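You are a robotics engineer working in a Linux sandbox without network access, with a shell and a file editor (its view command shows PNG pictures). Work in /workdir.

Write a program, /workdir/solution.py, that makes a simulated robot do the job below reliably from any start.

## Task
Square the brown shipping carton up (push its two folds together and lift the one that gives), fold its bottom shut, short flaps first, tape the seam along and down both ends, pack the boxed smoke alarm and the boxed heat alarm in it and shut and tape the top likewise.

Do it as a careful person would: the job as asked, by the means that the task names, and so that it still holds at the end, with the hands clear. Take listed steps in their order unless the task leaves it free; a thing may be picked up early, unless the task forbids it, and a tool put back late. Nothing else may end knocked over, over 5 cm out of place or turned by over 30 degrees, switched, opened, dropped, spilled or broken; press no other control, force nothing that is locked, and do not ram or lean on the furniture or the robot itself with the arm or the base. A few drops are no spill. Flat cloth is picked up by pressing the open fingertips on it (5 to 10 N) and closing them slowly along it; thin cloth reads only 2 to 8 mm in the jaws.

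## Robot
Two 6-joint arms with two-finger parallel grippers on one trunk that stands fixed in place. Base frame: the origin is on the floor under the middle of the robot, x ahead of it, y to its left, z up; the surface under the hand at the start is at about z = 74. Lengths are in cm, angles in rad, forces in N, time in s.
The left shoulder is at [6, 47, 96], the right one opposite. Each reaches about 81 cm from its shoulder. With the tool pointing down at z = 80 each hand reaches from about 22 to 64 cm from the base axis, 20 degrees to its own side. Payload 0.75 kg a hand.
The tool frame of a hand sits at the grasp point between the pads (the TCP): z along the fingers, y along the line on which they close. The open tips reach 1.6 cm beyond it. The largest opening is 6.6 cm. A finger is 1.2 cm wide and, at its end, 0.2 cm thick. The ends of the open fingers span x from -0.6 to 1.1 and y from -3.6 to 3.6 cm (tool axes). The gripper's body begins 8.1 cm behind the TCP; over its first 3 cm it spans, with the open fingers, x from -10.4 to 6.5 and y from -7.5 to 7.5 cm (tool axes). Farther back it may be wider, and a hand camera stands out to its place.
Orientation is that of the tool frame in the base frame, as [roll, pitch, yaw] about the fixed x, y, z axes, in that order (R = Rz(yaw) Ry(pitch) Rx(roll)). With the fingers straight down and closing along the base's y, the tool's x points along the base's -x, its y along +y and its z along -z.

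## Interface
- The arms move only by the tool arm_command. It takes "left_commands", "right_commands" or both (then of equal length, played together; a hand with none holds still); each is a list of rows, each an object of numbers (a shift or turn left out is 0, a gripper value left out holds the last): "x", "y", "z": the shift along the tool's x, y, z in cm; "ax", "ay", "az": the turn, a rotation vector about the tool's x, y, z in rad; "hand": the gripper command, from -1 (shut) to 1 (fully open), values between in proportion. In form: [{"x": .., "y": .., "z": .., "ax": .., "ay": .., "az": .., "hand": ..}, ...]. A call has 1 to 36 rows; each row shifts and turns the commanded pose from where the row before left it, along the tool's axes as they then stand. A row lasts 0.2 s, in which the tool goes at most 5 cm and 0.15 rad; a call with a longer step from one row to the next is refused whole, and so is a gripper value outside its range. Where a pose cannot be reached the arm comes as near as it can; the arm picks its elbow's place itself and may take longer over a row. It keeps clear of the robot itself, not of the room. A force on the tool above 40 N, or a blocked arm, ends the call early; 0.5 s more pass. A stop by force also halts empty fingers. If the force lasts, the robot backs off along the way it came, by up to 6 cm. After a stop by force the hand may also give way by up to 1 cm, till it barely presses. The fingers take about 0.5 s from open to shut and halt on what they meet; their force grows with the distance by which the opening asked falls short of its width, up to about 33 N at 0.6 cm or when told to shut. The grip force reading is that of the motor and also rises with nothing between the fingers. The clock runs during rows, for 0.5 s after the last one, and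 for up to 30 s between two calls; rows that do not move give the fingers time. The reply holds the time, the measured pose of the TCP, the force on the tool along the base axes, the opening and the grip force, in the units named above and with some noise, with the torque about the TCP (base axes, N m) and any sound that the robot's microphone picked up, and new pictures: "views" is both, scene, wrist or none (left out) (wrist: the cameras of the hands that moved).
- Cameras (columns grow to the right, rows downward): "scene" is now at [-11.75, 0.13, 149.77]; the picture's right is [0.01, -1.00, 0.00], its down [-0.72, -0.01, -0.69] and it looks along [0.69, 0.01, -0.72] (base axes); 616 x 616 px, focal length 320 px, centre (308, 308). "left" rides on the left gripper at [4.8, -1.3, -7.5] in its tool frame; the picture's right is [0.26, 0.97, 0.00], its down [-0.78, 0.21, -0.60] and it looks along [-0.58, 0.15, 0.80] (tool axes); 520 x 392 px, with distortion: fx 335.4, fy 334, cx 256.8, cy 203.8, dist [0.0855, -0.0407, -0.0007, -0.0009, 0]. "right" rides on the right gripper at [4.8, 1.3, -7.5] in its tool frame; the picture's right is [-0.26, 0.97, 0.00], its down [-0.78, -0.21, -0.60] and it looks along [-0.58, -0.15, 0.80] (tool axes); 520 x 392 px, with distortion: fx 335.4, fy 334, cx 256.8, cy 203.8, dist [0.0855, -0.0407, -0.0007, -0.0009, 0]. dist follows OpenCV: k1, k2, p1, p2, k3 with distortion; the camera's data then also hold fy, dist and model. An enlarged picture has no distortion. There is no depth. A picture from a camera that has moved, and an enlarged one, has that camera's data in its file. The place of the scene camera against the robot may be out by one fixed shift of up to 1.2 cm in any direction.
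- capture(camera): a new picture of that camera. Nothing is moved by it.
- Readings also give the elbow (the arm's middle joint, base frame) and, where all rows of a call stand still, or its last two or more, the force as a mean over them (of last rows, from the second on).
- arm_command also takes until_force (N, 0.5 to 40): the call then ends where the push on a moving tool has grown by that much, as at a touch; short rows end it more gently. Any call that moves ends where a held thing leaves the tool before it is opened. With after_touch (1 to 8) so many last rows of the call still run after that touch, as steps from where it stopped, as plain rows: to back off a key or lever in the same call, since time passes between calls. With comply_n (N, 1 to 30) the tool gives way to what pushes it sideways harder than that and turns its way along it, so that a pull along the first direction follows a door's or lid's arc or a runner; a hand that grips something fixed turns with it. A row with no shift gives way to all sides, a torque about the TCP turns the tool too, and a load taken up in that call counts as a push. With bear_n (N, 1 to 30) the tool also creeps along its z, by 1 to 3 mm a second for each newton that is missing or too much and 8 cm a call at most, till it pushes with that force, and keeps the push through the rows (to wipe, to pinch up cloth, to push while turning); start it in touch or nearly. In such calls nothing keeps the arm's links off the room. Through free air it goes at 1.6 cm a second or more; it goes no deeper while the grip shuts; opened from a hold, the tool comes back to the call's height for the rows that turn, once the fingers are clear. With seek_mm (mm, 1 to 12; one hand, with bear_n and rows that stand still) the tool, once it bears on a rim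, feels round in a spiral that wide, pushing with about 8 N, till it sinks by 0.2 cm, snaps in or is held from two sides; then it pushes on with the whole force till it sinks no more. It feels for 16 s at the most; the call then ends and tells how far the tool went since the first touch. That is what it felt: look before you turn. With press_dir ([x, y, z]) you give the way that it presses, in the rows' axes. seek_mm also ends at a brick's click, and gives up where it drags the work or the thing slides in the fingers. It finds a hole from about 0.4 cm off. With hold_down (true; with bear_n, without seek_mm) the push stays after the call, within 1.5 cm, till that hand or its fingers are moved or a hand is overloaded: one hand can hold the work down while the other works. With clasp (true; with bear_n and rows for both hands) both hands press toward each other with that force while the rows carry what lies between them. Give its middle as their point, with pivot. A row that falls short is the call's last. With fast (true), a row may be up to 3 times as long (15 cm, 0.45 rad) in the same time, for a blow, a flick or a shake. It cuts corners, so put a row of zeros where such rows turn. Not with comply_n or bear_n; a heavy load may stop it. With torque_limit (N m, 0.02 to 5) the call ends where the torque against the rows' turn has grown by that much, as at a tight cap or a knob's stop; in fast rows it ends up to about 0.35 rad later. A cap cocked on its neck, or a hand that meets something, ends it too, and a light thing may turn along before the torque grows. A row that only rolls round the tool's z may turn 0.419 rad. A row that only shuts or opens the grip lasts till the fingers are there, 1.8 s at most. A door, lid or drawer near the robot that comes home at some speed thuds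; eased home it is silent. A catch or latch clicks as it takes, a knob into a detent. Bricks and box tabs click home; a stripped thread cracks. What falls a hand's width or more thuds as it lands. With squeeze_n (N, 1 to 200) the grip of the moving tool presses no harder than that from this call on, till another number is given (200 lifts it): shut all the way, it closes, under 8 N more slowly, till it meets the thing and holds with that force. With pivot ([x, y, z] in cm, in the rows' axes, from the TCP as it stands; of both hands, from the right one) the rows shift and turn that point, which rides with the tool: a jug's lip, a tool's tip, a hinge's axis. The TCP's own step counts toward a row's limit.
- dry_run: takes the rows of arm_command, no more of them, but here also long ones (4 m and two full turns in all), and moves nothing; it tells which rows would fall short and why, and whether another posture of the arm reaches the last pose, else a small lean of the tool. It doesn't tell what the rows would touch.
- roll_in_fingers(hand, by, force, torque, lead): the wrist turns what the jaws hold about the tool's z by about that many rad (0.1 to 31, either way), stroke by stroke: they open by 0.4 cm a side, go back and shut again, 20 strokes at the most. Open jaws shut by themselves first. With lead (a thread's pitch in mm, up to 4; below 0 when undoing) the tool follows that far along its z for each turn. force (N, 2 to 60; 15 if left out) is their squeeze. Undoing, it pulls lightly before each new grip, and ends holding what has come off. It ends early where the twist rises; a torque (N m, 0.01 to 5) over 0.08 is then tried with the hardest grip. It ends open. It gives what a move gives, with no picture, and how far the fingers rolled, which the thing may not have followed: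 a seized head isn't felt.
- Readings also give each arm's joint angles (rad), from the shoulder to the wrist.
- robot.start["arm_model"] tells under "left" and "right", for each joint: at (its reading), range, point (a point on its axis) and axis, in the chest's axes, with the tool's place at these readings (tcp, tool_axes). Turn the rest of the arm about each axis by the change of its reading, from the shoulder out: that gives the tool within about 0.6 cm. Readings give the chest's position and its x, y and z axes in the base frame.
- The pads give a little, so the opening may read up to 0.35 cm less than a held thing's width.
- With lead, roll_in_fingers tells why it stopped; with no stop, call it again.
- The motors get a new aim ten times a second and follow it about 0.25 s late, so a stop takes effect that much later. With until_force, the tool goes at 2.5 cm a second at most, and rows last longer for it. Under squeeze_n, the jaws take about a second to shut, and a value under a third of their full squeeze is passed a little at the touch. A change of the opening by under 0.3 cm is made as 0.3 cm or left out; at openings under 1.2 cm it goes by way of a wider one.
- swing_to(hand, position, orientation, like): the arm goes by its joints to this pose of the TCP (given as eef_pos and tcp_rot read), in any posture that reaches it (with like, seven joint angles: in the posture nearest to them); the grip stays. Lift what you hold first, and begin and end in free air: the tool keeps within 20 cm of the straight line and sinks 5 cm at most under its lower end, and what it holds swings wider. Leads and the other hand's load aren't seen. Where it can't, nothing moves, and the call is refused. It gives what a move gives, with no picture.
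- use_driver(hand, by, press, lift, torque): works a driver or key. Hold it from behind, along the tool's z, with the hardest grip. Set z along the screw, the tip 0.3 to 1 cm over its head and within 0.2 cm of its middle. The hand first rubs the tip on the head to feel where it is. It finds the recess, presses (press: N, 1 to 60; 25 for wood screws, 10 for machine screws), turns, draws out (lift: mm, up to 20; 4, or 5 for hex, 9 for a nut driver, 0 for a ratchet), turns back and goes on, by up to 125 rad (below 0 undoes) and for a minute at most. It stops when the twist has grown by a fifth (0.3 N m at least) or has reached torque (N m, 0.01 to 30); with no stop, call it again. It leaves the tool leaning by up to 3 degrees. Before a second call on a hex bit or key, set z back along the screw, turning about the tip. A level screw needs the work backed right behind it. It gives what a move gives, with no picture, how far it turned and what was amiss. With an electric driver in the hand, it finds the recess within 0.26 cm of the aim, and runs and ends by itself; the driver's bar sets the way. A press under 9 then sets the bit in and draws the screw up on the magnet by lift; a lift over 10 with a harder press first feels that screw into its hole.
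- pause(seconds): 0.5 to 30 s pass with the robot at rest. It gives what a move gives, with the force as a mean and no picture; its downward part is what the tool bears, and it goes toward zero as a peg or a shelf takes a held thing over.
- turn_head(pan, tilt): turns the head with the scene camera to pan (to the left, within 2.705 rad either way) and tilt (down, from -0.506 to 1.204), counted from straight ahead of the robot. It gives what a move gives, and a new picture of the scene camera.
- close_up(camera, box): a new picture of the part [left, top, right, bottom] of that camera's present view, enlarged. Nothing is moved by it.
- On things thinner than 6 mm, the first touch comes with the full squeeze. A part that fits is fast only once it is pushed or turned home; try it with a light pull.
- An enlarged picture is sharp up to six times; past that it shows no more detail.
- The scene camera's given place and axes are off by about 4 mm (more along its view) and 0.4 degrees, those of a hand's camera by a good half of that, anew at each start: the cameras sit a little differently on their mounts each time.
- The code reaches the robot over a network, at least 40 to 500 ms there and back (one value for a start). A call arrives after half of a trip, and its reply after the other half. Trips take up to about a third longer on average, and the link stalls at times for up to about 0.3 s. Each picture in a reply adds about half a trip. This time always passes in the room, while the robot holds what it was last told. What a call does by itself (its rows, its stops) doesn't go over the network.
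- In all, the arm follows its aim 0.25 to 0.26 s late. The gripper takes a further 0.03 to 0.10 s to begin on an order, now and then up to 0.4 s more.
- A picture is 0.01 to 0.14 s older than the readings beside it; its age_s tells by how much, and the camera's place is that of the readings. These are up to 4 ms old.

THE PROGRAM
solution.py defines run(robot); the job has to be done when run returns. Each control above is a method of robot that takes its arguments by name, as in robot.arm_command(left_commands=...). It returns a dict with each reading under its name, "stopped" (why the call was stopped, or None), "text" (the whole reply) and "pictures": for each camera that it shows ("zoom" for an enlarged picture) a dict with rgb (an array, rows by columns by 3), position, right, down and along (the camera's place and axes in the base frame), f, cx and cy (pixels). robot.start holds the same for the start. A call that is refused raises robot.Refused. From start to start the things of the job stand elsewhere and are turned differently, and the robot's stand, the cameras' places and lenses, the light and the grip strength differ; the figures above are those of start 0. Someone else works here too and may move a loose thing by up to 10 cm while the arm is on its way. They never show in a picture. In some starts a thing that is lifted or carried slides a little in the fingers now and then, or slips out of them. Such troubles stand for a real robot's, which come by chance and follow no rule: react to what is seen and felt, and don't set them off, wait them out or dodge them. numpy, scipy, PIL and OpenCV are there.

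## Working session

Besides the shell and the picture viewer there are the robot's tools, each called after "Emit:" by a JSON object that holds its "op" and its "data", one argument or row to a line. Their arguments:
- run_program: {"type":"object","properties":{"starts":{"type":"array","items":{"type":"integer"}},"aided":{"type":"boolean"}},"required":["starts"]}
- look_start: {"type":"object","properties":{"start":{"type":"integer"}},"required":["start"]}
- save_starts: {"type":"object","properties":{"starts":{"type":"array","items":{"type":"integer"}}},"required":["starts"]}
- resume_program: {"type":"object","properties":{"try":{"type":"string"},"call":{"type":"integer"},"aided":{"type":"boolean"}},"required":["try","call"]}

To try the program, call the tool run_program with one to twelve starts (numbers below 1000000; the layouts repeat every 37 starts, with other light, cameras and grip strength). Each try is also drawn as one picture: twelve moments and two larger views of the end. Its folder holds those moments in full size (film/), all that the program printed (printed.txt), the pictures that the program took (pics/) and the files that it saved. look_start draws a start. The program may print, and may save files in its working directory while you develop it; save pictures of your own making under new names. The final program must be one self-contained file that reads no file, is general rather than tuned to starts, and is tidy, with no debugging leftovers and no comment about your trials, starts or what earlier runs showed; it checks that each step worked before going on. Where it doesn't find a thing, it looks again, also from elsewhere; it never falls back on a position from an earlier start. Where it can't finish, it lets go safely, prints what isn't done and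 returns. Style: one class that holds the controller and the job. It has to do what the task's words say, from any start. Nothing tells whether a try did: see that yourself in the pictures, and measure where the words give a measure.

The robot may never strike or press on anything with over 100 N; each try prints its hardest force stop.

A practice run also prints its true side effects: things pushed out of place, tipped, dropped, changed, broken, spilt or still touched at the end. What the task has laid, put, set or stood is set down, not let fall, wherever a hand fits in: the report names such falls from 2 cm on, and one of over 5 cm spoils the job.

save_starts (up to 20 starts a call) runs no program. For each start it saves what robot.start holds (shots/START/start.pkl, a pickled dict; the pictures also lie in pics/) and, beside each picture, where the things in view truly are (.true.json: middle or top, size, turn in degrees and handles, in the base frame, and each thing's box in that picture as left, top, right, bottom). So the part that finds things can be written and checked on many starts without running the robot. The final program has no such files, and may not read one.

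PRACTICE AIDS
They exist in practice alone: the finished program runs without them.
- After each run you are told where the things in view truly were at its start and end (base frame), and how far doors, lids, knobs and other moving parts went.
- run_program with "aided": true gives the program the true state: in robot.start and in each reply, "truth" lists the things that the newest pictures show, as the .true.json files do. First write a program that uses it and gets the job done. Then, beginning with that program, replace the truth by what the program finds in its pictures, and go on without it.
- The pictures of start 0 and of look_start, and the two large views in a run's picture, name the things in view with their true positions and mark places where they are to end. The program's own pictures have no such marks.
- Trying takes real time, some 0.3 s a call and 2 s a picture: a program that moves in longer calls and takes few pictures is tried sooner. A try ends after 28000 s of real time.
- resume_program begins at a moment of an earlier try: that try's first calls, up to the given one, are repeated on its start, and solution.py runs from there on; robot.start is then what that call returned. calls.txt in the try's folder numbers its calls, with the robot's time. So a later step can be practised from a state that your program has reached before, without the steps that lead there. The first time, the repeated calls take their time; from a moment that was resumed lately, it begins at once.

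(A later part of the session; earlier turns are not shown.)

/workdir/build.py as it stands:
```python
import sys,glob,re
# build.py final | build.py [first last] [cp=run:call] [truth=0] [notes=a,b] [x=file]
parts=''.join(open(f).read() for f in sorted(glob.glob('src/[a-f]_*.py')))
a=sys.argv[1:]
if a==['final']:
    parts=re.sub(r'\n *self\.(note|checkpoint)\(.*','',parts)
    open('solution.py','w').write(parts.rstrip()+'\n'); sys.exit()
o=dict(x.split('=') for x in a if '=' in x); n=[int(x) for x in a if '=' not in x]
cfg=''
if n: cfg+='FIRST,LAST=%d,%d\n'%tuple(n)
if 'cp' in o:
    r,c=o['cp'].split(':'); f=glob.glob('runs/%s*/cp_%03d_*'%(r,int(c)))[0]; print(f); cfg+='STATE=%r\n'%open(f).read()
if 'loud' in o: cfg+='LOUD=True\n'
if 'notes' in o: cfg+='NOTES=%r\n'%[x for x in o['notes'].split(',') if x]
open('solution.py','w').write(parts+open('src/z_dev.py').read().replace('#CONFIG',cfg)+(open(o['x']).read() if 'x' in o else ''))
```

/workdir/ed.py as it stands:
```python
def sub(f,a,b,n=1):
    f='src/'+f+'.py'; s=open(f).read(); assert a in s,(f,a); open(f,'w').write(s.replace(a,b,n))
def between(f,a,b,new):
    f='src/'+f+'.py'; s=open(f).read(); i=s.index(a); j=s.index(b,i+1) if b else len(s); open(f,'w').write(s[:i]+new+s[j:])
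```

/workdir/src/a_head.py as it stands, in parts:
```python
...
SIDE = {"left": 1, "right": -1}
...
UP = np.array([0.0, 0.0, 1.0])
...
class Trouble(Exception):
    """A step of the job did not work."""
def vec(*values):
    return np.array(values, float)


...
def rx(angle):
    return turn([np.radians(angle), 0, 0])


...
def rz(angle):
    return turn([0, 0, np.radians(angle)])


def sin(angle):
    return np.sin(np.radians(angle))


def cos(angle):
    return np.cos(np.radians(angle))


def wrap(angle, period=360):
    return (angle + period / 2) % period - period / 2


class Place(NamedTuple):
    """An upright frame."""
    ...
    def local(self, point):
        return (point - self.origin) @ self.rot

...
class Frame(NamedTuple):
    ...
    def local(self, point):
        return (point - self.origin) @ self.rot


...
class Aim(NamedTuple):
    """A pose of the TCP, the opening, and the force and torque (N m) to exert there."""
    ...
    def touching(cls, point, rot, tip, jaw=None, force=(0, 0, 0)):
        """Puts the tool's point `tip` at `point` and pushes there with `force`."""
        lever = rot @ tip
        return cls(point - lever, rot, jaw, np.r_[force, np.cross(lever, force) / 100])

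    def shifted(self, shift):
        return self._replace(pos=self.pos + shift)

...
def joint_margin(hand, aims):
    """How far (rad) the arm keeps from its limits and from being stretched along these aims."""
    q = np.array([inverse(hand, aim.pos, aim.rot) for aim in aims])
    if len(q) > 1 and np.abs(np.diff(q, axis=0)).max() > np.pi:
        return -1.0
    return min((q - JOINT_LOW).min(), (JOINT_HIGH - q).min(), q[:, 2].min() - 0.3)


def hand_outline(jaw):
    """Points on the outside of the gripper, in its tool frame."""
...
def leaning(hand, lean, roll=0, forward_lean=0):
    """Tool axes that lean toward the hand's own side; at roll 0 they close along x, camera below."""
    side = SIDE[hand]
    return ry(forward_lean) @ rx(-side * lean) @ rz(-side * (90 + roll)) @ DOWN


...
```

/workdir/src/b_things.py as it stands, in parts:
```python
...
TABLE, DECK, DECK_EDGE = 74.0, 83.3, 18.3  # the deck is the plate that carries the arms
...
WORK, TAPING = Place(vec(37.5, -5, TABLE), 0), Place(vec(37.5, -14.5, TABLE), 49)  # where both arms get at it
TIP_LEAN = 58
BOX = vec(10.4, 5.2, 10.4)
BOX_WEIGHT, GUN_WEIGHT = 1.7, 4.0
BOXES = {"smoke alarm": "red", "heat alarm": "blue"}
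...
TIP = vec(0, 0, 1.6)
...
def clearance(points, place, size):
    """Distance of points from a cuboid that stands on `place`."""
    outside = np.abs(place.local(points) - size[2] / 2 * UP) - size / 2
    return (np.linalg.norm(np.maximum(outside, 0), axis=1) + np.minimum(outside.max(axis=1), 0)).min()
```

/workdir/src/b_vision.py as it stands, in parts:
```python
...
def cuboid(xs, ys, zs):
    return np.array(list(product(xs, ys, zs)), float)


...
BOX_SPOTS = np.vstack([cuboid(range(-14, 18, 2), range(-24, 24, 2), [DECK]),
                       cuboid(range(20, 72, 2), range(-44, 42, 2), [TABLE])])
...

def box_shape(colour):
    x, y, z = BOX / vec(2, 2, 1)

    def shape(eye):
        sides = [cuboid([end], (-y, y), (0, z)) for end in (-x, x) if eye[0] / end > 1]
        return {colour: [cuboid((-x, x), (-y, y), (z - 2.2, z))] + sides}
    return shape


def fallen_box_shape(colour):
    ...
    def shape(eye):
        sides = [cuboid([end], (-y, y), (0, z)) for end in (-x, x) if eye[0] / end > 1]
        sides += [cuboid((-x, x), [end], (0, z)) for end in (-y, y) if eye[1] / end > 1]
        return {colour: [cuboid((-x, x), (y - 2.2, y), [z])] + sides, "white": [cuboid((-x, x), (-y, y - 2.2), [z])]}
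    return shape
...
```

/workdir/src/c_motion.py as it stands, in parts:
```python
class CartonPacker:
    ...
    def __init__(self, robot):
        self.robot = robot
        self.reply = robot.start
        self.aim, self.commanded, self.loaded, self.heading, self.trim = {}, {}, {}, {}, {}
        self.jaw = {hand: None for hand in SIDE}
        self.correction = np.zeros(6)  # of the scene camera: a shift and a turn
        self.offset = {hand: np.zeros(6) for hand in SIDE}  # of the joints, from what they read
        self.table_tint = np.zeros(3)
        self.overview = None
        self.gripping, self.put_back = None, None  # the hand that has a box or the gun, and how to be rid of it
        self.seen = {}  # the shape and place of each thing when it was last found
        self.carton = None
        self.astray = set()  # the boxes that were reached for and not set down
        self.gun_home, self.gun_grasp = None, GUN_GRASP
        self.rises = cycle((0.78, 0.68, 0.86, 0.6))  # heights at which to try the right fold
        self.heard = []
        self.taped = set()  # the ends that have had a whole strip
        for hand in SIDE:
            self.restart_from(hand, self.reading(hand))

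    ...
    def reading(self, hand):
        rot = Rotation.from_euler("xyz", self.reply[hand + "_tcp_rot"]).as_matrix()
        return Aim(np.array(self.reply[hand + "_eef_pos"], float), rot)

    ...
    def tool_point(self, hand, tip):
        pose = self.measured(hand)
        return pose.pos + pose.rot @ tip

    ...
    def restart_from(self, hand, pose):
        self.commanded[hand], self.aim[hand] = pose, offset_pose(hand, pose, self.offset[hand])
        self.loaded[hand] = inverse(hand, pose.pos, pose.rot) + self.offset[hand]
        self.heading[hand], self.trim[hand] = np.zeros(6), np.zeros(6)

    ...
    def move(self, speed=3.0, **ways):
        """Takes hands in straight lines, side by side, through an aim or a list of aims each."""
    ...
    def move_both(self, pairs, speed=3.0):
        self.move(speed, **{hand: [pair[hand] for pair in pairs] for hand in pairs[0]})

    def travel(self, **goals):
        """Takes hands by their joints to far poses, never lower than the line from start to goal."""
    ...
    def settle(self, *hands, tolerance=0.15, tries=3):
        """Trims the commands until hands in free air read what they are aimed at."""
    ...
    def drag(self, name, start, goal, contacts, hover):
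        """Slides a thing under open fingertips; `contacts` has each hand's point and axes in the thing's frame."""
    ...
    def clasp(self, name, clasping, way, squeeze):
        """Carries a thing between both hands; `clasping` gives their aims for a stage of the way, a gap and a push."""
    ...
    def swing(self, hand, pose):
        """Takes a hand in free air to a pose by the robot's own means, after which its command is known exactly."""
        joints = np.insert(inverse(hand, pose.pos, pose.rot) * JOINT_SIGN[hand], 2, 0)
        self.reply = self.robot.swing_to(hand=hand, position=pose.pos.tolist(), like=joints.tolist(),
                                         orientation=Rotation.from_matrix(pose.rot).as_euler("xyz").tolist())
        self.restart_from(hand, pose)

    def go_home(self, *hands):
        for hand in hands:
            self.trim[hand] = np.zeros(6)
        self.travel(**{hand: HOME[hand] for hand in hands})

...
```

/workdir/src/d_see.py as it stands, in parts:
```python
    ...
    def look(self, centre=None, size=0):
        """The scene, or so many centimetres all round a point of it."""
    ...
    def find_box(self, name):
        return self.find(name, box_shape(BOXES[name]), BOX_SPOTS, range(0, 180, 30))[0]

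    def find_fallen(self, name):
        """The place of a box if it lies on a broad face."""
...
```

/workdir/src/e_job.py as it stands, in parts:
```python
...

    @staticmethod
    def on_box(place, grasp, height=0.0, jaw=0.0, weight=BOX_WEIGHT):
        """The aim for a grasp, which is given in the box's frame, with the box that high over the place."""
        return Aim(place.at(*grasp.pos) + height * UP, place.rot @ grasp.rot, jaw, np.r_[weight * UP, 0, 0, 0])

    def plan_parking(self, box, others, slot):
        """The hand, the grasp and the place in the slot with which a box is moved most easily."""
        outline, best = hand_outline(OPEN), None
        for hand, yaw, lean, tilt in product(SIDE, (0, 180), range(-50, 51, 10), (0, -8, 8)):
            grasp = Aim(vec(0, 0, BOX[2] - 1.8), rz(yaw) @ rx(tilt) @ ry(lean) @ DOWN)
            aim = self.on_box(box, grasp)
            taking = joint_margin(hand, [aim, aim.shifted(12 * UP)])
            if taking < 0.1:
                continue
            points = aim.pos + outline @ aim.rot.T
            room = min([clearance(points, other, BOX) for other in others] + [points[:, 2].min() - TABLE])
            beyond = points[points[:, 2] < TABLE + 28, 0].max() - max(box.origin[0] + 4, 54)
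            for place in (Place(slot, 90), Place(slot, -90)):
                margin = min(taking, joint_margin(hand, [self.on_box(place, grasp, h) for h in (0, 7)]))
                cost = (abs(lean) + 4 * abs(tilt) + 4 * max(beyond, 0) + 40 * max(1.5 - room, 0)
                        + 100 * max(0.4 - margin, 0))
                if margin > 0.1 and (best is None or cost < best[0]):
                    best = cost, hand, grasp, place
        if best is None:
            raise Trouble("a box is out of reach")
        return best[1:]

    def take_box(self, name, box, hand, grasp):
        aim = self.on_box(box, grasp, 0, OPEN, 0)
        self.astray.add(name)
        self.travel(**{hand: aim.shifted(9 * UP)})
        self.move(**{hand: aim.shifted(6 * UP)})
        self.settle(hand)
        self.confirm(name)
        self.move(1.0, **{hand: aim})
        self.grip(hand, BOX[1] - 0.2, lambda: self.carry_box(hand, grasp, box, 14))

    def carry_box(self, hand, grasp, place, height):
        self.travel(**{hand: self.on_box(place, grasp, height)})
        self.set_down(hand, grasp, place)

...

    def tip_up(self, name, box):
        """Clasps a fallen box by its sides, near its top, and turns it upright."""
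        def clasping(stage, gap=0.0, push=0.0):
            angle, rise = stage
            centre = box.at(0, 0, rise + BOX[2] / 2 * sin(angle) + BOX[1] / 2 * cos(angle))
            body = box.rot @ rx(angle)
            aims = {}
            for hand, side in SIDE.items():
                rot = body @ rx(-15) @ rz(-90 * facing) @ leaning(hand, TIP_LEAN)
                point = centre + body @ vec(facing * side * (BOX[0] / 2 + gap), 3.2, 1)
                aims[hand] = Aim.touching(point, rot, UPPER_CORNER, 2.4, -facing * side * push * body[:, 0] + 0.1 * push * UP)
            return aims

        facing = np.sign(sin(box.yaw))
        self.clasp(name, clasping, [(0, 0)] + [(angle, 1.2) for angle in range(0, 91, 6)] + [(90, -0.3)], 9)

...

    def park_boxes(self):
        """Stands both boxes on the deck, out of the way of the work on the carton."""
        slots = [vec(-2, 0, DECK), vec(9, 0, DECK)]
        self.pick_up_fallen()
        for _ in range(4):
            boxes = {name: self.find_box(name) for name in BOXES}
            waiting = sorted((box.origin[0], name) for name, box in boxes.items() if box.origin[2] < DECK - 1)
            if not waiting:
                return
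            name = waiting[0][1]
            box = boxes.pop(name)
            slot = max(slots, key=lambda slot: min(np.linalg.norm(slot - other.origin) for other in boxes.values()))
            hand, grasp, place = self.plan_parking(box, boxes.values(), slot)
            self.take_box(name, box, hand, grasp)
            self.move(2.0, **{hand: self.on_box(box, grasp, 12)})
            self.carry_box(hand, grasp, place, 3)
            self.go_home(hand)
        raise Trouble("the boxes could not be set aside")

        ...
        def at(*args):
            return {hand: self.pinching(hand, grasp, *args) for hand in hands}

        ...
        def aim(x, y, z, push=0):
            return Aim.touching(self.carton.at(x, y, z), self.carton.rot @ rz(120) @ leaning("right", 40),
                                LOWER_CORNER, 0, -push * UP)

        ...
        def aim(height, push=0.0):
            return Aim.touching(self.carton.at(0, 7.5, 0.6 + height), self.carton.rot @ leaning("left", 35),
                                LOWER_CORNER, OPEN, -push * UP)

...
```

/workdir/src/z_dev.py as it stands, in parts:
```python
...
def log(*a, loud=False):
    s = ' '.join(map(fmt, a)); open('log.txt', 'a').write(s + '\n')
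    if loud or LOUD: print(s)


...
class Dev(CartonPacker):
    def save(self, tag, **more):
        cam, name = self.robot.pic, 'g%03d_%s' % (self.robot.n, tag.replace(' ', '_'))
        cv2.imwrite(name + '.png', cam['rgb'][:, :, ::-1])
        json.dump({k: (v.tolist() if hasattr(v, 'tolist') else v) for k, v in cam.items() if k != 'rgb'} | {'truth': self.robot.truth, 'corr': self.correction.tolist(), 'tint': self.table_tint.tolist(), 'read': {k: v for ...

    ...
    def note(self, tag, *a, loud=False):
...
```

```bash
cd /workdir && cat > k9.py <<'EOF'
import glob
exec(''.join(open(f).read() for f in sorted(glob.glob('src/[a-e]_*.py'))))
O=hand_outline(0)
def aims(box,hand,lean,roll,p0,total=90):
    side=SIDE[hand]; facing=np.sign(sin(box.yaw)); A=[]
    for angle,gap,up in [(0,5,16),(0,4,8),(0,3,0)]+[(a,0,0) for a in range(0,91,5)]+[(90,3,0),(90,4.5,8),(90,6,16)]:
        centre=box.at(0,0,up+BOX[2]/2*sin(angle)+BOX[1]/2*cos(angle)); body=box.rot@rx(angle)
        rot=box.rot@rx(p0+angle*total/90)@rz(-90*facing)@leaning(hand,lean,roll)
        A.append(Aim.touching(centre+body@vec(facing*side*(5.2+gap),3.2,.8),rot,TIP))
    return A
def way(box,hand,*a):
    A=aims(box,hand,*a)
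    return joint_margin(hand,A),min((a.pos+O@a.rot.T)[:,2].min() for a in A)-box.origin[2]
if __name__=='__main__':
  for nm,spot in (('deck',vec(3,0,DECK)),('deck',vec(11,0,DECK)),('table',vec(33,0,TABLE))):
    for yaw in (90,-90):
        for lean in (58,68):
          print(nm,spot,yaw,lean)
          for p0 in (-45,-30,-15,0):
            out=[]
            for roll in (0,45,90,135,180,-135,-90,-45):
                r=[way(Place(spot,yaw),hand,lean,roll,p0) for hand in SIDE]
                out.append('%4d:%5.2f,%4.1f'%(roll,min(x[0] for x in r),min(x[1] for x in r)))
            print('  p0',p0,' |'.join(out))
EOF
python3 k9.py
```

```text
deck [ 3.   0.  83.3] 90 58
  p0 -45    0:-1.00, 0.2 |  45:-1.00,-0.3 |  90:-1.00,-2.1 | 135:-1.00,-3.2 | 180:-1.00,-1.2 |-135:-1.00,-0.3 | -90:-1.00, 0.6 | -45:-1.00, 0.5
  p0 -30    0:-1.00, 1.4 |  45:-1.00, 0.6 |  90:-1.00, 0.9 | 135:-1.00,-1.9 | 180:-1.00,-1.2 |-135:-1.00, 0.1 | -90:-1.00, 0.3 | -45:-1.00, 1.3
  p0 -15    0:-1.00, 1.9 |  45:-1.00, 1.4 |  90:-1.00, 1.3 | 135:-1.00,-0.7 | 180:-1.00,-0.9 |-135:-1.00,-1.1 | -90:-1.00,-1.8 | -45:-1.00, 1.6
  p0 0    0:-1.00, 0.9 |  45:-1.00, 1.7 |  90:-1.00, 1.8 | 135:-1.00, 0.9 | 180:-1.00,-0.4 |-135:-1.00,-1.6 | -90:-1.00,-3.1 | -45:-1.00,-1.6
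deck [ 3.   0.  83.3] 90 68
  p0 -45    0:-1.00,-0.9 |  45:-1.00,-1.5 |  90:-1.00,-3.5 | 135:-1.00,-4.8 | 180:-1.00,-3.1 |-135:-1.00,-1.5 | -90:-1.00,-0.6 | -45:-1.00,-0.5
  p0 -30    0:-1.00,-0.2 |  45:-1.00,-1.1 |  90:-1.00,-0.9 | 135:-1.00,-4.1 | 180:-1.00,-3.5 |-135:-1.00,-1.1 | -90:-1.00,-0.7 | -45:-1.00,-0.2
  p0 -15    0:-1.00, 0.2 |  45:-1.00,-0.4 |  90:-1.00,-0.6 | 135:-1.00,-3.1 | 180:-1.00,-3.5 |-135:-1.00,-1.7 | -90:-1.00,-2.3 | -45:-1.00, 0.2
  p0 0    0:-1.00, 0.7 |  45:-1.00, 0.5 |  90:-1.00,-0.2 | 135:-1.00,-1.7 | 180:-1.00,-3.0 |-135:-1.00,-1.7 | -90:-1.00,-3.1 | -45:-1.00,-1.6
deck [ 3.   0.  83.3] -90 58
  p0 -45    0:-1.00, 0.2 |  45:-1.00, 0.5 |  90:-1.00, 0.6 | 135:-1.00,-0.3 | 180:-1.00,-1.2 |-135:-1.00,-3.2 | -90:-1.00,-2.1 | -45:-1.00,-0.3
  p0 -30    0:-1.00, 1.4 |  45:-1.00, 1.3 |  90:-1.00, 0.3 | 135:-1.00, 0.1 | 180:-1.00,-1.2 |-135:-1.00,-1.9 | -90:-1.00, 0.9 | -45:-1.00, 0.6
  p0 -15    0:-1.00, 1.9 |  45:-1.00, 1.6 |  90:-1.00,-1.8 | 135:-1.00,-1.1 | 180:-1.00,-0.9 |-135:-1.00,-0.7 | -90:-1.00, 1.3 | -45:-1.00, 1.4
  p0 0    0:-1.00, 0.9 |  45:-1.00,-1.6 |  90:-1.00,-3.1 | 135:-1.00,-1.6 | 180:-1.00,-0.4 |-135:-1.00, 0.9 | -90:-1.00, 1.8 | -45:-1.00, 1.7
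deck [ 3.   0.  83.3] -90 68
  p0 -45    0:-1.00,-0.9 |  45:-1.00,-0.5 |  90:-1.00,-0.6 | 135:-1.00,-1.5 | 180:-1.00,-3.1 |-135:-1.00,-4.8 | -90:-1.00,-3.5 | -45:-1.00,-1.5
  p0 -30    0:-1.00,-0.2 |  45:-1.00,-0.2 |  90:-1.00,-0.7 | 135:-1.00,-1.1 | 180:-1.00,-3.5 |-135:-1.00,-4.1 | -90:-1.00,-0.9 | -45:-1.00,-1.1
  p0 -15    0:-1.00, 0.2 |  45:-1.00, 0.2 |  90:-1.00,-2.3 | 135:-1.00,-1.7 | 180:-1.00,-3.5 |-135:-1.00,-3.1 | -90:-1.00,-0.6 | -45:-1.00,-0.4
  p0 0    0:-1.00, 0.7 |  45:-1.00,-1.6 |  90:-1.00,-3.1 | 135:-1.00,-1.7 | 180:-1.00,-3.0 |-135:-1.00,-1.7 | -90:-1.00,-0.2 | -45:-1.00, 0.5
deck [11.   0.  83.3] 90 58
  p0 -45    0:-1.00, 0.2 |  45:-1.00,-0.3 |  90:-1.00,-2.1 | 135:-1.00,-3.2 | 180:-1.00,-1.2 |-135:-1.00,-0.3 | -90:-1.00, 0.6 | -45:-1.00, 0.5
  p0 -30    0:-1.00, 1.4 |  45:-1.00, 0.6 |  90:-1.00, 0.9 | 135:-1.00,-1.9 | 180:-1.00,-1.2 |-135:-1.00, 0.1 | -90:-1.00, 0.3 | -45:-1.00, 1.3
  p0 -15    0:-1.00, 1.9 |  45:-1.00, 1.4 |  90:-1.00, 1.3 | 135:-1.00,-0.7 | 180:-1.00,-0.9 |-135:-1.00,-1.1 | -90:-1.00,-1.8 | -45:-1.00, 1.6
  p0 0    0:-0.02, 0.9 |  45:-1.00, 1.7 |  90:-1.00, 1.8 | 135:-1.00, 0.9 | 180: 0.04,-0.4 |-135: 0.04,-1.6 | -90: 0.04,-3.1 | -45: 0.04,-1.6
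deck [11.   0.  83.3] 90 68
  p0 -45    0:-1.00,-0.9 |  45:-1.00,-1.5 |  90:-1.00,-3.5 | 135:-1.00,-4.8 | 180:-1.00,-3.1 |-135:-1.00,-1.5 | -90:-1.00,-0.6 | -45:-1.00,-0.5
  p0 -30    0:-1.00,-0.2 |  45:-1.00,-1.1 |  90:-1.00,-0.9 | 135:-1.00,-4.1 | 180:-1.00,-3.5 |-135:-1.00,-1.1 | -90:-1.00,-0.7 | -45:-1.00,-0.2
  p0 -15    0:-1.00, 0.2 |  45:-1.00,-0.4 |  90:-1.00,-0.6 | 135:-1.00,-3.1 | 180:-1.00,-3.5 |-135:-1.00,-1.7 | -90:-1.00,-2.3 | -45:-1.00, 0.2
  p0 0    0:-0.06, 0.7 |  45:-1.00, 0.5 |  90:-1.00,-0.2 | 135:-1.00,-1.7 | 180: 0.01,-3.0 |-135: 0.01,-1.7 | -90: 0.01,-3.1 | -45: 0.01,-1.6
deck [11.   0.  83.3] -90 58
  p0 -45    0:-1.00, 0.2 |  45:-1.00, 0.5 |  90:-1.00, 0.6 | 135:-1.00,-0.3 | 180:-1.00,-1.2 |-135:-1.00,-3.2 | -90:-1.00,-2.1 | -45:-1.00,-0.3
  p0 -30    0:-1.00, 1.4 |  45:-1.00, 1.3 |  90:-1.00, 0.3 | 135:-1.00, 0.1 | 180:-1.00,-1.2 |-135:-1.00,-1.9 | -90:-1.00, 0.9 | -45:-1.00, 0.6
  p0 -15    0:-1.00, 1.9 |  45:-1.00, 1.6 |  90:-1.00,-1.8 | 135:-1.00,-1.1 | 180:-1.00,-0.9 |-135:-1.00,-0.7 | -90:-1.00, 1.3 | -45:-1.00, 1.4
  p0 0    0:-1.00, 0.9 |  45:-1.00,-1.6 |  90:-1.00,-3.1 | 135:-1.00,-1.6 | 180:-1.00,-0.4 |-135:-1.00, 0.9 | -90:-1.00, 1.8 | -45:-1.00, 1.7
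deck [11.   0.  83.3] -90 68
  p0 -45    0:-1.00,-0.9 |  45:-1.00,-0.5 |  90:-1.00,-0.6 | 135:-1.00,-1.5 | 180:-1.00,-3.1 |-135:-1.00,-4.8 | -90:-1.00,-3.5 | -45:-1.00,-1.5
  p0 -30    0:-1.00,-0.2 |  45:-1.00,-0.2 |  90:-1.00,-0.7 | 135:-1.00,-1.1 | 180:-1.00,-3.5 |-135:-1.00,-4.1 | -90:-1.00,-0.9 | -45:-1.00,-1.1
  p0 -15    0:-1.00, 0.2 |  45:-1.00, 0.2 |  90:-1.00,-2.3 | 135:-1.00,-1.7 | 180:-1.00,-3.5 |-135:-1.00,-3.1 | -90:-1.00,-0.6 | -45:-1.00,-0.4
  p0 0    0:-1.00, 0.7 |  45:-1.00,-1.6 |  90:-1.00,-3.1 | 135:-1.00,-1.7 | 180:-1.00,-3.0 |-135:-1.00,-1.7 | -90:-1.00,-0.2 | -45:-1.00, 0.5
table [33.  0. 74.] 90 58
  p0 -45    0:-1.00, 0.2 |  45:-1.00,-0.3 |  90:-1.00,-2.1 | 135: 0.10,-3.2 | 180: 0.10,-1.2 |-135: 0.10,-0.3 | -90: 0.10, 0.6 | -45:-1.00, 0.5
  p0 -30    0:-1.00, 1.4 |  45:-1.00, 0.6 |  90:-1.00, 0.9 | 135: 0.19,-1.9 | 180: 0.32,-1.2 |-135: 0.32, 0.1 | -90: 0.32, 0.3 | -45: 0.18, 1.3
  p0 -15    0:-1.00, 1.9 |  45:-1.00, 1.4 |  90:-1.00, 1.3 | 135: 0.03,-0.7 | 180: 0.30,-0.9 |-135: 0.30,-1.1 | -90: 0.30,-1.8 | -45: 0.30, 1.6
  p0 0    0: 0.21, 0.9 |  45:-1.00, 1.7 |  90:-1.00, 1.8 | 135:-1.00, 0.9 | 180: 0.21,-0.4 |-135: 0.21,-1.6 | -90: 0.21,-3.1 | -45: 0.21,-1.6
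table [33.  0. 74.] 90 68
  p0 -45    0:-1.00,-0.9 |  45:-1.00,-1.5 |  90:-1.00,-3.5 | 135: 0.34,-4.8 | 180: 0.34,-3.1 |-135: 0.34,-1.5 | -90: 0.34,-0.6 | -45:-1.00,-0.5
  p0 -30    0:-1.00,-0.2 |  45:-1.00,-1.1 |  90:-1.00,-0.9 | 135: 0.32,-4.1 | 180: 0.41,-3.5 |-135: 0.41,-1.1 | -90: 0.41,-0.7 | -45: 0.20,-0.2
  p0 -15    0:-1.00, 0.2 |  45:-1.00,-0.4 |  90:-1.00,-0.6 | 135: 0.13,-3.1 | 180: 0.34,-3.5 |-135: 0.34,-1.7 | -90: 0.34,-2.3 | -45: 0.34, 0.2
  p0 0    0: 0.10, 0.7 |  45:-1.00, 0.5 |  90:-1.00,-0.2 | 135:-0.06,-1.7 | 180: 0.28,-3.0 |-135: 0.28,-1.7 | -90: 0.28,-3.1 | -45: 0.28,-1.6
table [33.  0. 74.] -90 58
  p0 -45    0:-1.00, 0.2 |  45:-1.00, 0.5 |  90:-1.00, 0.6 | 135: 0.20,-0.3 | 180: 0.20,-1.2 |-135: 0.20,-3.2 | -90: 0.20,-2.1 | -45:-0.07,-0.3
  p0 -30    0:-1.00, 1.4 |  45:-1.00, 1.3 |  90:-1.00, 0.3 | 135: 0.03, 0.1 | 180: 0.03,-1.2 |-135: 0.03,-1.9 | -90: 0.03, 0.9 | -45:-1.00, 0.6
  p0 -15    0:-1.00, 1.9 |  45:-1.00, 1.6 |  90:-0.06,-1.8 | 135:-0.06,-1.1 | 180:-0.06,-0.9 |-135:-0.06,-0.7 | -90:-0.06, 1.3 | -45:-1.00, 1.4
  p0 0    0:-1.00, 0.9 |  45:-1.00,-1.6 |  90:-0.09,-3.1 | 135:-0.09,-1.6 | 180:-0.09,-0.4 |-135:-0.09, 0.9 | -90:-1.00, 1.8 | -45:-1.00, 1.7
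table [33.  0. 74.] -90 68
  p0 -45    0:-1.00,-0.9 |  45:-1.00,-0.5 |  90:-1.00,-0.6 | 135: 0.30,-1.5 | 180: 0.30,-3.1 |-135: 0.30,-4.8 | -90: 0.30,-3.5 | -45:-0.01,-1.5
  p0 -30    0:-1.00,-0.2 |  45:-1.00,-0.2 |  90: 0.08,-0.7 | 135: 0.32,-1.1 | 180: 0.32,-3.5 |-135: 0.32,-4.1 | -90: 0.32,-0.9 | -45:-1.00,-1.1
  p0 -15    0:-1.00, 0.2 |  45:-1.00, 0.2 |  90: 0.25,-2.3 | 135: 0.25,-1.7 | 180: 0.25,-3.5 |-135: 0.25,-3.1 | -90: 0.18,-0.6 | -45:-1.00,-0.4
  p0 0    0:-1.00, 0.7 |  45:-1.00,-1.6 |  90: 0.22,-3.1 | 135: 0.22,-1.7 | 180: 0.22,-3.0 |-135: 0.22,-1.7 | -90:-0.08,-0.2 | -45:-1.00, 0.5
```

```bash
cd /workdir && cat > k9.py <<'EOF'
import glob
exec(''.join(open(f).read() for f in sorted(glob.glob('src/[a-e]_*.py'))))
O=hand_outline(0)
def aims(box,hand,lean,fl,roll):
    side=SIDE[hand]; facing=np.sign(sin(box.yaw)); A=[]
    for angle,gap,up in [(0,5,16),(0,3,0)]+[(a,0,0) for a in range(0,91,15)]+[(90,3,0),(90,6,16)]:
        centre=box.at(0,0,up+BOX[2]/2*sin(angle)+BOX[1]/2*cos(angle)); body=box.rot@rx(angle)
        rot=box.rot@rz(-90*facing)@leaning(hand,lean,roll,fl)@rz(-side*facing*angle*1.15)
        A.append(Aim.touching(centre+body@vec(facing*side*(5.2+gap),3.4,.8),rot,TIP))
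    return A
def way(box,hand,*a):
    A=aims(box,hand,*a)
    return min(joint_margin(hand,A),((min((a.pos+O@a.rot.T)[:,2].min() for a in A)-box.origin[2])-0.5)/2,0.5)
if __name__=='__main__':
  for lean in (58,66):
   for spot in (vec(-6,0,DECK),vec(3,0,DECK),vec(11,0,DECK),vec(3,10,DECK),vec(3,-10,DECK),vec(33,10,TABLE),vec(42,15,TABLE),vec(48,22,TABLE)):
    out=[]
    for yaw in (45,70,90,110,135,-45,-70,-90,-110,-135):
        r=[max((way(Place(spot,yaw),hand,lean,fl,roll),fl,roll) for fl in range(-30,31,15) for roll in range(-90,91,30)) for hand in SIDE]
        out.append('%4d:%5.2f'%(yaw,min(x[0] for x in r)))
    print(lean,spot,' |'.join(out))
EOF
time python3 k9.py
```

```text
58 [-6.   0.  83.3]   45: 0.50 |  70: 0.44 |  90: 0.40 | 110: 0.44 | 135: 0.50 | -45: 0.50 | -70: 0.37 | -90: 0.50 |-110: 0.37 |-135: 0.50
58 [ 3.   0.  83.3]   45: 0.50 |  70: 0.50 |  90: 0.35 | 110: 0.50 | 135: 0.50 | -45: 0.50 | -70: 0.40 | -90: 0.42 |-110: 0.40 |-135: 0.50
58 [11.   0.  83.3]   45: 0.50 |  70: 0.40 |  90: 0.44 | 110: 0.40 | 135: 0.50 | -45: 0.50 | -70: 0.50 | -90: 0.38 |-110: 0.50 |-135: 0.50
58 [ 3.  10.  83.3]   45: 0.50 |  70: 0.28 |  90: 0.22 | 110: 0.40 | 135: 0.47 | -45: 0.50 | -70: 0.40 | -90: 0.17 |-110: 0.33 |-135: 0.48
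58 [  3.  -10.   83.3]   45: 0.47 |  70: 0.40 |  90: 0.22 | 110: 0.28 | 135: 0.50 | -45: 0.48 | -70: 0.33 | -90: 0.17 |-110: 0.40 |-135: 0.50
58 [33. 10. 74.]   45: 0.38 |  70: 0.41 |  90: 0.47 | 110: 0.41 | 135: 0.22 | -45:-0.01 | -70: 0.28 | -90: 0.39 |-110: 0.24 |-135: 0.28
58 [42. 15. 74.]   45: 0.22 |  70: 0.28 |  90: 0.31 | 110: 0.21 | 135:-0.26 | -45:-0.25 | -70:-0.01 | -90: 0.19 |-110: 0.25 |-135: 0.11
58 [48. 22. 74.]   45:-0.10 |  70: 0.04 |  90: 0.03 | 110:-0.26 | 135:-0.25 | -45:-0.24 | -70:-0.25 | -90:-0.27 |-110:-0.04 |-135:-0.15
66 [-6.   0.  83.3]   45:-0.16 |  70:-0.17 |  90:-0.17 | 110:-0.17 | 135:-0.16 | -45:-0.17 | -70:-0.06 | -90: 0.12 |-110:-0.06 |-135:-0.17
66 [ 3.   0.  83.3]   45:-0.16 |  70:-0.17 |  90:-0.06 | 110:-0.17 | 135:-0.16 | -45:-0.17 | -70:-0.17 | -90: 0.07 |-110:-0.17 |-135:-0.17
66 [11.   0.  83.3]   45:-0.17 |  70:-0.17 |  90: 0.07 | 110:-0.17 | 135:-0.17 | -45:-0.16 | -70:-0.17 | -90:-0.17 |-110:-0.17 |-135:-0.16
66 [ 3.  10.  83.3]   45:-0.08 |  70:-0.17 |  90:-0.37 | 110:-0.17 | 135:-0.16 | -45:-0.16 | -70:-0.17 | -90: 0.07 |-110:-0.17 |-135:-0.17
66 [  3.  -10.   83.3]   45:-0.16 |  70:-0.17 |  90:-0.37 | 110:-0.17 | 135:-0.08 | -45:-0.17 | -70:-0.17 | -90: 0.07 |-110:-0.17 |-135:-0.16
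66 [33. 10. 74.]   45:-0.04 |  70: 0.07 |  90: 0.15 | 110: 0.14 | 135: 0.02 | -45:-0.31 | -70:-0.16 | -90:-0.16 |-110:-0.16 |-135:-0.17
66 [42. 15. 74.]   45:-0.17 |  70: 0.13 |  90: 0.23 | 110: 0.06 | 135:-0.30 | -45:-0.29 | -70:-0.31 | -90:-0.16 |-110:-0.16 |-135:-0.32
66 [48. 22. 74.]   45:-0.16 |  70: 0.03 |  90:-0.06 | 110:-0.31 | 135:-0.28 | -45:-0.27 | -70:-0.29 | -90:-0.31 |-110:-0.16 |-135:-0.31
real	0m18.803s
user	0m18.267s
sys	0m0.088s
```

```bash
cd /workdir && cat > /tmp/p.py <<'EOF'
import sys; sys.path.insert(0,'/workdir')
from ed import *
between('e_job','    def tip_up(self, name, box):','    def park_boxes(self):','''    @staticmethod
    def tipping(hand, box, posture, stage, gap=0.0, push=0.0):
        """Shut fingertips on a side of a fallen box, rolling with it; the stage is its angle and its rise."""
        (angle, rise), end = stage, SIDE[hand] * np.sign(sin(box.yaw))
        centre = box.at(0, 0, rise + BOX[2] / 2 * sin(angle) + BOX[1] / 2 * cos(angle))
        point = centre + box.rot @ rx(angle) @ vec(end * (BOX[0] / 2 + gap), 3.4, 0.8)
        rot = rz(wrap(box.yaw - 90, 180)) @ leaning(hand, 58, *posture) @ rz(-1.15 * end * angle)
        return Aim.touching(point, rot, TIP, 0, push * (0.1 * UP - end * box.rot[:, 0]))

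    def plan_tipping(self, box, others):
        """How much room the hands have to raise the box's end that is toward y, and their best postures."""
        def room(hand, posture):
            stages = [((0, 16), 5), ((0, 0), 3), *(((angle, 0), 0) for angle in range(0, 91, 15)), ((90, 16), 6)]
            aims = [self.tipping(hand, box, posture, *stage) for stage in stages]
            points = np.vstack([aim.pos + hand_outline(0) @ aim.rot.T for aim in aims])
            gaps = [points[:, 2].min() - box.origin[2]] + [clearance(points, other, BOX) for other in others]
            return min(joint_margin(hand, aims), (min(gaps) - 0.5) / 2)

        choices = list(product(range(-90, 91, 30), range(-30, 31, 15)))
        postures = {hand: max(choices, key=partial(room, hand)) for hand in SIDE}
        return min(room(hand, posture) for hand, posture in postures.items()), postures

    def tip_up(self, name, box, others):
        """Stands a fallen box upright or else on a side; tells whether both hands got at it."""
        for quarter in (0, 90, -90, 180):
            frame = Place(box.origin, box.yaw + quarter)
            room, postures = self.plan_tipping(frame, others) if abs(sin(frame.yaw)) > 0.6 else (0, {})
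            self.note("q tipping", quarter, room, postures)
            if room > 0.12:
                way = [(0, 0), *((angle, 0.6) for angle in range(0, 91, 6)), (90, -0.3)]
                self.clasp(name, lambda *args: {hand: self.tipping(hand, frame, postures[hand], *args) for hand in SIDE}, way, 9)
                self.bands[name] = 0 if quarter else BAND
                return True
        return False

    def pick_up_fallen(self, name):
        """Stands a box up again if it has fallen over, sliding it first if it lies awkwardly."""
        others = [place for other, (_, place) in self.seen.items() if other in BOXES and other != name]
        for _ in range(5):
            box = self.find_fallen(name)
            if box is None:
                return
            if not self.tip_up(name, box, others):
                on_deck = box.origin[2] > DECK - 1
                goal = Place(vec(4, np.copysign(12, box.origin[1]), DECK) if on_deck else vec(34, 8, TABLE), box.yaw)
                hand = "left" if box.origin[1] > 0 else "right"
                self.drag(name, box, goal, {hand: ((0, 0, BOX[1]), box.rot.T @ leaning(hand, 25, 0, 15))}, 2.5)
        raise Trouble(f"the {name} fell over and could not be stood up")

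''')
sub('b_things','TIP_LEAN = 58\nBOX = vec(10.4, 5.2, 10.4)\n','BOX, BAND = vec(10.4, 5.2, 10.4), 2.2  # the narrow faces are coloured, and a band at the top of the broad ones\n')
sub('b_vision','''def box_shape(colour):''','''def box_shape(colour, band):''')
sub('b_vision','(z - 2.2, z))] + sides','(z - band, z))] + sides')
sub('b_vision','(y - 2.2, y), [z])] + sides, "white": [cuboid((-x, x), (-y, y - 2.2), [z])]}','(y - BAND, y), [z])] + sides, "white": [cuboid((-x, x), (-y, y - BAND), [z])]}')
sub('d_see','box_shape(BOXES[name]), BOX_SPOTS','box_shape(BOXES[name], self.bands[name]), BOX_SPOTS')
sub('c_motion','''        self.astray = set()  # the boxes that were reached for and not set down
''','''        self.astray = set()  # the boxes that were reached for and not set down
        self.bands = dict.fromkeys(BOXES, BAND)  # none shows at the top of a box that stands on a side
''')
EOF
python3 /tmp/p.py && cat > x.py <<'EOF'
def custom(job):
    for h in SIDE: job.restart_from(h, job.reading(h))
    for h in SIDE: job.swing(h, job.reading(h).shifted(UP))
    job.go_home(*SIDE)
    job.pick_up_fallen('smoke alarm')
    log(job.find_box('smoke alarm'), loud=True)
EOF
python3 build.py cp=106_start23:277 notes=clasped x=x.py loud=1
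```

```text
runs/106_start23/cp_277_7_packing_the_alarms.b64
```

Emit:
{"op": "resume_program", "data": {
  "try": "106_start23",
  "call": 336,
  "aided": true
}}

```text
start 23: the program ran to its end; ended at 750 s after 69 calls; force stops 0; side effects: sh smoke is still touched; sh smoke was dropped, not set down; boxed smoke alarm was let fall 11 cm into its place; picture: runs/108_start23/film.png
truly, at the start (base frame, cm): boxed smoke alarm middle [34.6, 9.2, 79.2], turned 108.0 degrees; brown shipping carton inside top [34.7, -17.2, 82.8], turned -73.0 degrees; boxed heat alarm middle [55.4, 6.4, 79.2], turned -167.0 degrees; brown shipping carton left wall middle [39.2, -12.2, 74.9], turned to 2.0 degrees (shut 90.0, open 0.0); brown shipping carton left bottom flap middle [29.4, -15.2, 74.9], turned to 0.0 degrees (shut 90.0, open 0.0); brown shipping carton front bottom flap middle [30.0, -18.7, 74.2], turned to 0.0 degrees (shut 90.0, open 0.0); brown shipping carton back wall middle [45.2, -31.8, 75.2], turned to 178.0 degrees (shut 90.0, open 0.0); brown shipping carton left top flap middle [48.9, -9.2, 74.9], turned to 0.0 degrees (shut 90.0, open 0.0); brown shipping carton back bottom flap middle [35.0, -34.9, 75.2], turned to 0.0 degrees (shut 90.0, open 0.0); brown shipping carton front top flap middle [50.3, -12.4, 74.2], turned to 0.0 degrees (shut 90.0, open 0.0); brown shipping carton back top flap middle [55.3, -28.7, 75.2], turned to 0.0 degrees (shut 90.0, open 0.0); carton leaflet middle [73.7, -15.4, 87.3], turned -91.0 degrees
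truly, at the end (base frame, cm): brown shipping carton middle [46.4, -4.3, 80.5], turned -87.0 degrees; boxed smoke alarm middle [-2.8, -0.3, 85.9], turned 93.0 degrees; boxed heat alarm middle [37.6, 0.8, 79.9], turned 93.0 degrees; brown shipping carton right top flap middle [38.4, -16.9, 90.7], turned to 0.0 degrees (shut 90.0, open 0.0); brown shipping carton left top flap middle [37.1, 7.5, 90.7], turned to 0.0 degrees (shut 90.0, open 0.0); brown shipping carton right wall middle [38.4, -16.9, 80.5], turned to 89.9 degrees (shut 90.0, open 0.0); brown shipping carton back top flap middle [29.0, -5.2, 91.1], turned to -1.2 degrees (shut 90.0, open 0.0); red tape gun middle [42.9, -63.6, 76.9], turned 2.0 degrees; brown shipping carton front top flap middle [46.7, -4.2, 91.1], turned to -4.3 degrees (shut 90.0, open 0.0)
truly, parts that move: brown shipping carton left wall turns from 90 (shut) to 0 (open) degrees: 2 at the start, 2 to 89.9 on the way, 89.9 at the end; brown shipping carton left bottom flap turns from 90 (shut) to 0 (open) degrees: 0 at the start, 0 to 0 on the way, 0 at the end; brown shipping carton front bottom flap turns from 90 (shut) to 0 (open) degrees: 0 at the start, 0 to 0 on the way, 0 at the end; brown shipping carton back wall turns from 90 (shut) to 0 (open) degrees: 178 at the start, 90.1 to 178 on the way, 90.1 at the end; brown shipping carton left top flap turns from 90 (shut) to 0 (open) degrees: 0 at the start, 0 to 0 on the way, 0 at the end; brown shipping carton back bottom flap turns from 90 (shut) to 0 (open) degrees: 0 at the start, 0 to 90 on the way, 90 at the end; brown shipping carton front top flap turns from 90 (shut) to 0 (open) degrees: 0 at the start, -4.3 to 0 on the way, -4.3 at the end; brown shipping carton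 back top flap turns from 90 (shut) to 0 (open) degrees: 0 at the start, -1.2 to 0 on the way, -1.2 at the end
282 fallen smoke alarm (-2.4 -0.9 83.3|90) 0.82  
282 q tipping 0 0.40 {'left': (90, -15), 'right': (90, -15)}  
287 still (-2.4 -0.9 83.3|90) (-2.4 -0.9 83.3|89) 112.30 112.30 0.81  
290 clasped  | (37.8 -4.7 80.5|3) [37.1  7.5 80.5] [29.1 -5.2 80.5] wall 90 B - 90 - 90 T 0 0 - -1
295 fallen smoke alarm (-2.4 -0.8 83.3|90) 0.82  
295 q tipping 0 0.40 {'left': (90, -15), 'right': (90, -15)}  
299 still (-2.4 -0.8 83.3|90) (-2.4 -0.7 83.3|91) 112.35 112.38 0.81  
302 clasped  | (37.8 -4.7 80.5|3) [37.1  7.5 80.5] [29.1 -5.2 80.5] wall 90 B - 90 - 90 T 0 0 - -1
307 fallen smoke alarm (-2.5 -0.6 83.3|91) 0.82  
307 q tipping 0 0.40 {'left': (90, -15), 'right': (90, -15)}  
311 still (-2.5 -0.6 83.3|91) (-2.5 -0.6 83.3|91) 112.40 112.44 0.81  
314 clasped  | (37.8 -4.7 80.5|3) [37.1  7.5 80.5] [29.1 -5.2 80.5] wall 90 B - 90 - 90 T 0 0 - -1
319 fallen smoke alarm (-2.5 -0.5 83.3|91) 0.82  
319 q tipping 0 0.40 {'left': (90, -15), 'right': (90, -15)}  
325 still (-2.5 -0.5 83.3|91) (-2.5 -0.5 83.3|91) 112.10 112.12 0.81  
328 clasped  | (37.8 -4.7 80.5|3) [37.1  7.5 80.5] [29.1 -5.2 80.5] wall 90 B - 90 - 90 T 0 0 - -1
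333 fallen smoke alarm (-2.6 -0.4 83.3|91) 0.81  
333 q tipping 0 0.40 {'left': (90, -15), 'right': (90, -15)}  
339 still (-2.6 -0.4 83.3|91) (-2.6 -0.4 83.3|91) 112.23 112.24 0.81  
342 clasped  | (37.8 -4.7 80.5|3) [37.1  7.5 80.5] [29.1 -5.2 80.5] wall 90 B - 90 - 90 T 0 0 - -1
FAILED Trouble('the smoke alarm fell over and could not be stood up') ['custom:1693', 'pick_up_fallen:950']
346 failed  | (37.8 -4.7 80.5|3) wall - B - - - - T 0 0 -4 -1
```

```bash
cd /workdir && ls runs/108_start23/ runs/108_start23/film | head -60; sed -n 336,352p runs/108_start23/calls.txt | cut -c1-200
```

```text
runs/108_start23/:
calls.txt
film
film.png
g287_still.json
g287_still.png
g290_clasped.json
g290_clasped.png
g299_still.json
g299_still.png
g302_clasped.json
g302_clasped.png
g311_still.json
g311_still.png
g314_clasped.json
g314_clasped.png
g325_still.json
g325_still.png
g328_clasped.json
g328_clasped.png
g339_still.json
g339_still.png
g342_clasped.json
g342_clasped.png
g346_failed.json
g346_failed.png
log.txt
pics
printed.txt
solution.py

runs/108_start23/film:
00_580s.png
01_588s.png
02_588s.png
03_621s.png
04_621s.png
05_621s.png
06_653s.png
07_653s.png
08_684s.png
09_717s.png
10_717s.png
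11_750s.png
336 585.7 s arm_command
337 586.5 s swing_to
338 587.3 s swing_to
339 588.4 s arm_command
340 588.4 s capture
341 588.7 s close_up
342 596.8 s arm_command
343 599.4 s arm_command
344 600.1 s arm_command
345 600.9 s arm_command
346 601.0 s close_up
347 608.9 s arm_command
348 609.8 s arm_command
349 609.9 s close_up
350 611.7 s arm_command
351 613.5 s arm_command
352 621.1 s arm_command
```

View /workdir/runs/108_start23/film.png

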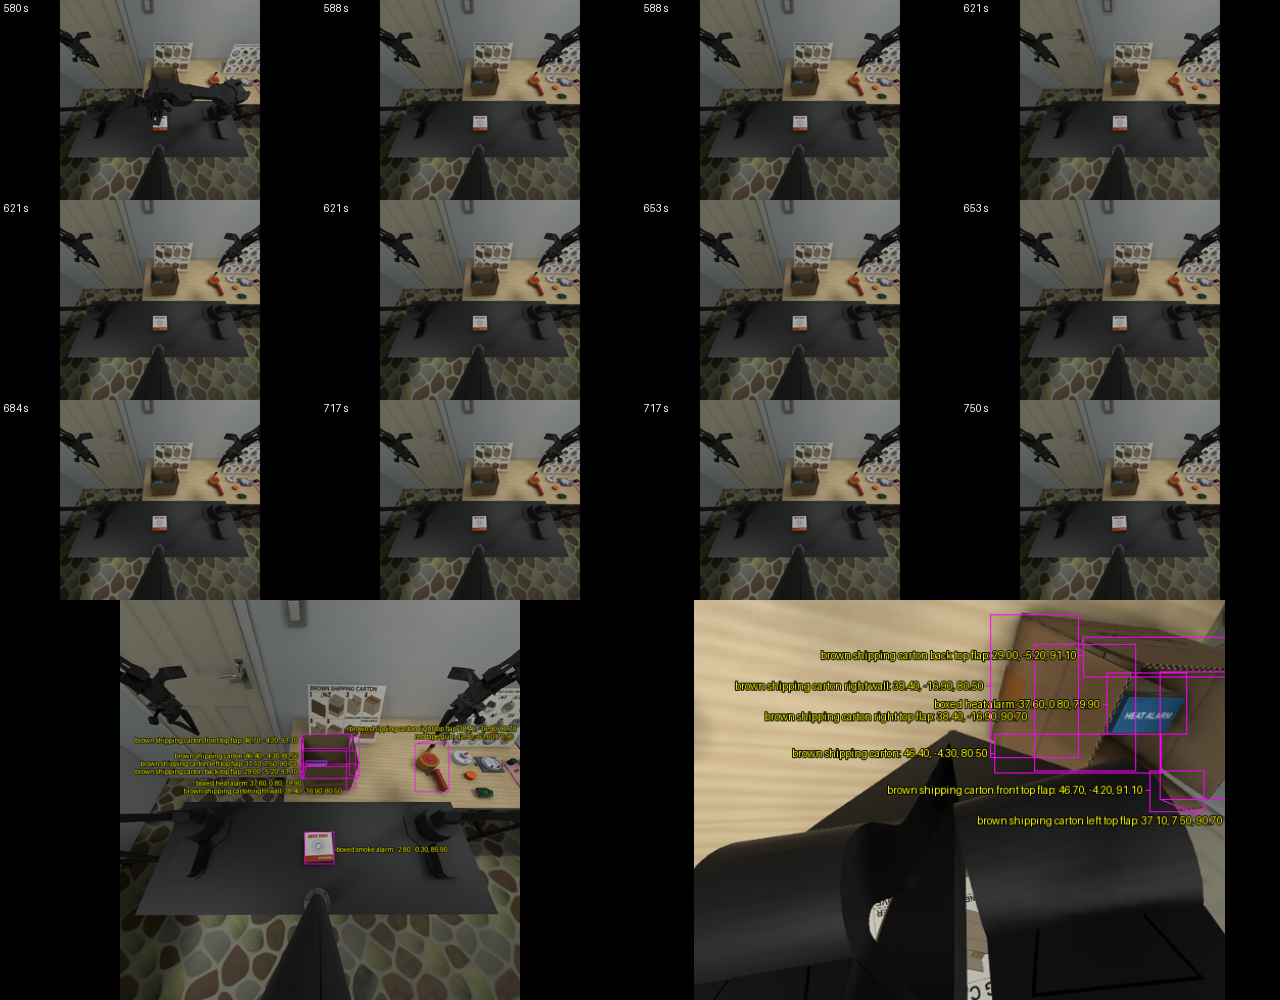

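```bash
cd /workdir && cat > x.py <<'EOF'
def custom(job):
    for h in SIDE: job.restart_from(h, job.reading(h))
    for h in SIDE: job.swing(h, job.reading(h).shifted(UP))
    job.go_home(*SIDE)
    box = job.find_fallen('smoke alarm')
    def both(posture, lean, rise, gap=0, push=0, jaw=0):
        out = {}
        for hand, end in SIDE.items():
            rot = leaning(hand, lean, *posture)
            out[hand] = Aim.touching(box.at(end * (5.2 + gap), 0, 3.4 + rise), rot, TIP, jaw, push * (0.1 * UP - end * box.rot[:, 0]))
        return out
    def show(tag):
        job.look(box.origin + 4 * UP, 16); job.save(tag)
        t = job.robot.T.get('boxed smoke alarm', {})
        log(tag, t.get('centre'), t.get('tilt'), *[box.local(job.tool_point(h, TIP)) for h in SIDE], *[job.reply[h + '_force'] for h in SIDE], loud=True)
    for posture, lean, push in (((90, -15), 58, 9), ((90, -15), 58, 18), ((0, 20), 58, 18), ((0, 20), 66, 18)):
        job.travel(**both(posture, lean, 12, 4))
        job.move(2.0, **both(posture, lean, 0, 3)); job.settle(*SIDE)
        job.move_both([both(posture, lean, 0), both(posture, lean, 0, 0, push)], 1.2); show('sq')
        job.move(0.8, **both(posture, lean, 1.5, 0, push)); show('up')
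        job.move(0.8, **both(posture, lean, 4, 0, push)); show('up')
        job.move(0.8, **both(posture, lean, 0, 0, push))
        job.move_both([both(posture, lean, 0), both(posture, lean, 0, 3), both(posture, lean, 12, 4)], 1.2)
EOF
python3 build.py cp=106_start23:277 notes=clasped x=x.py loud=1
```

```text
runs/106_start23/cp_277_7_packing_the_alarms.b64
```

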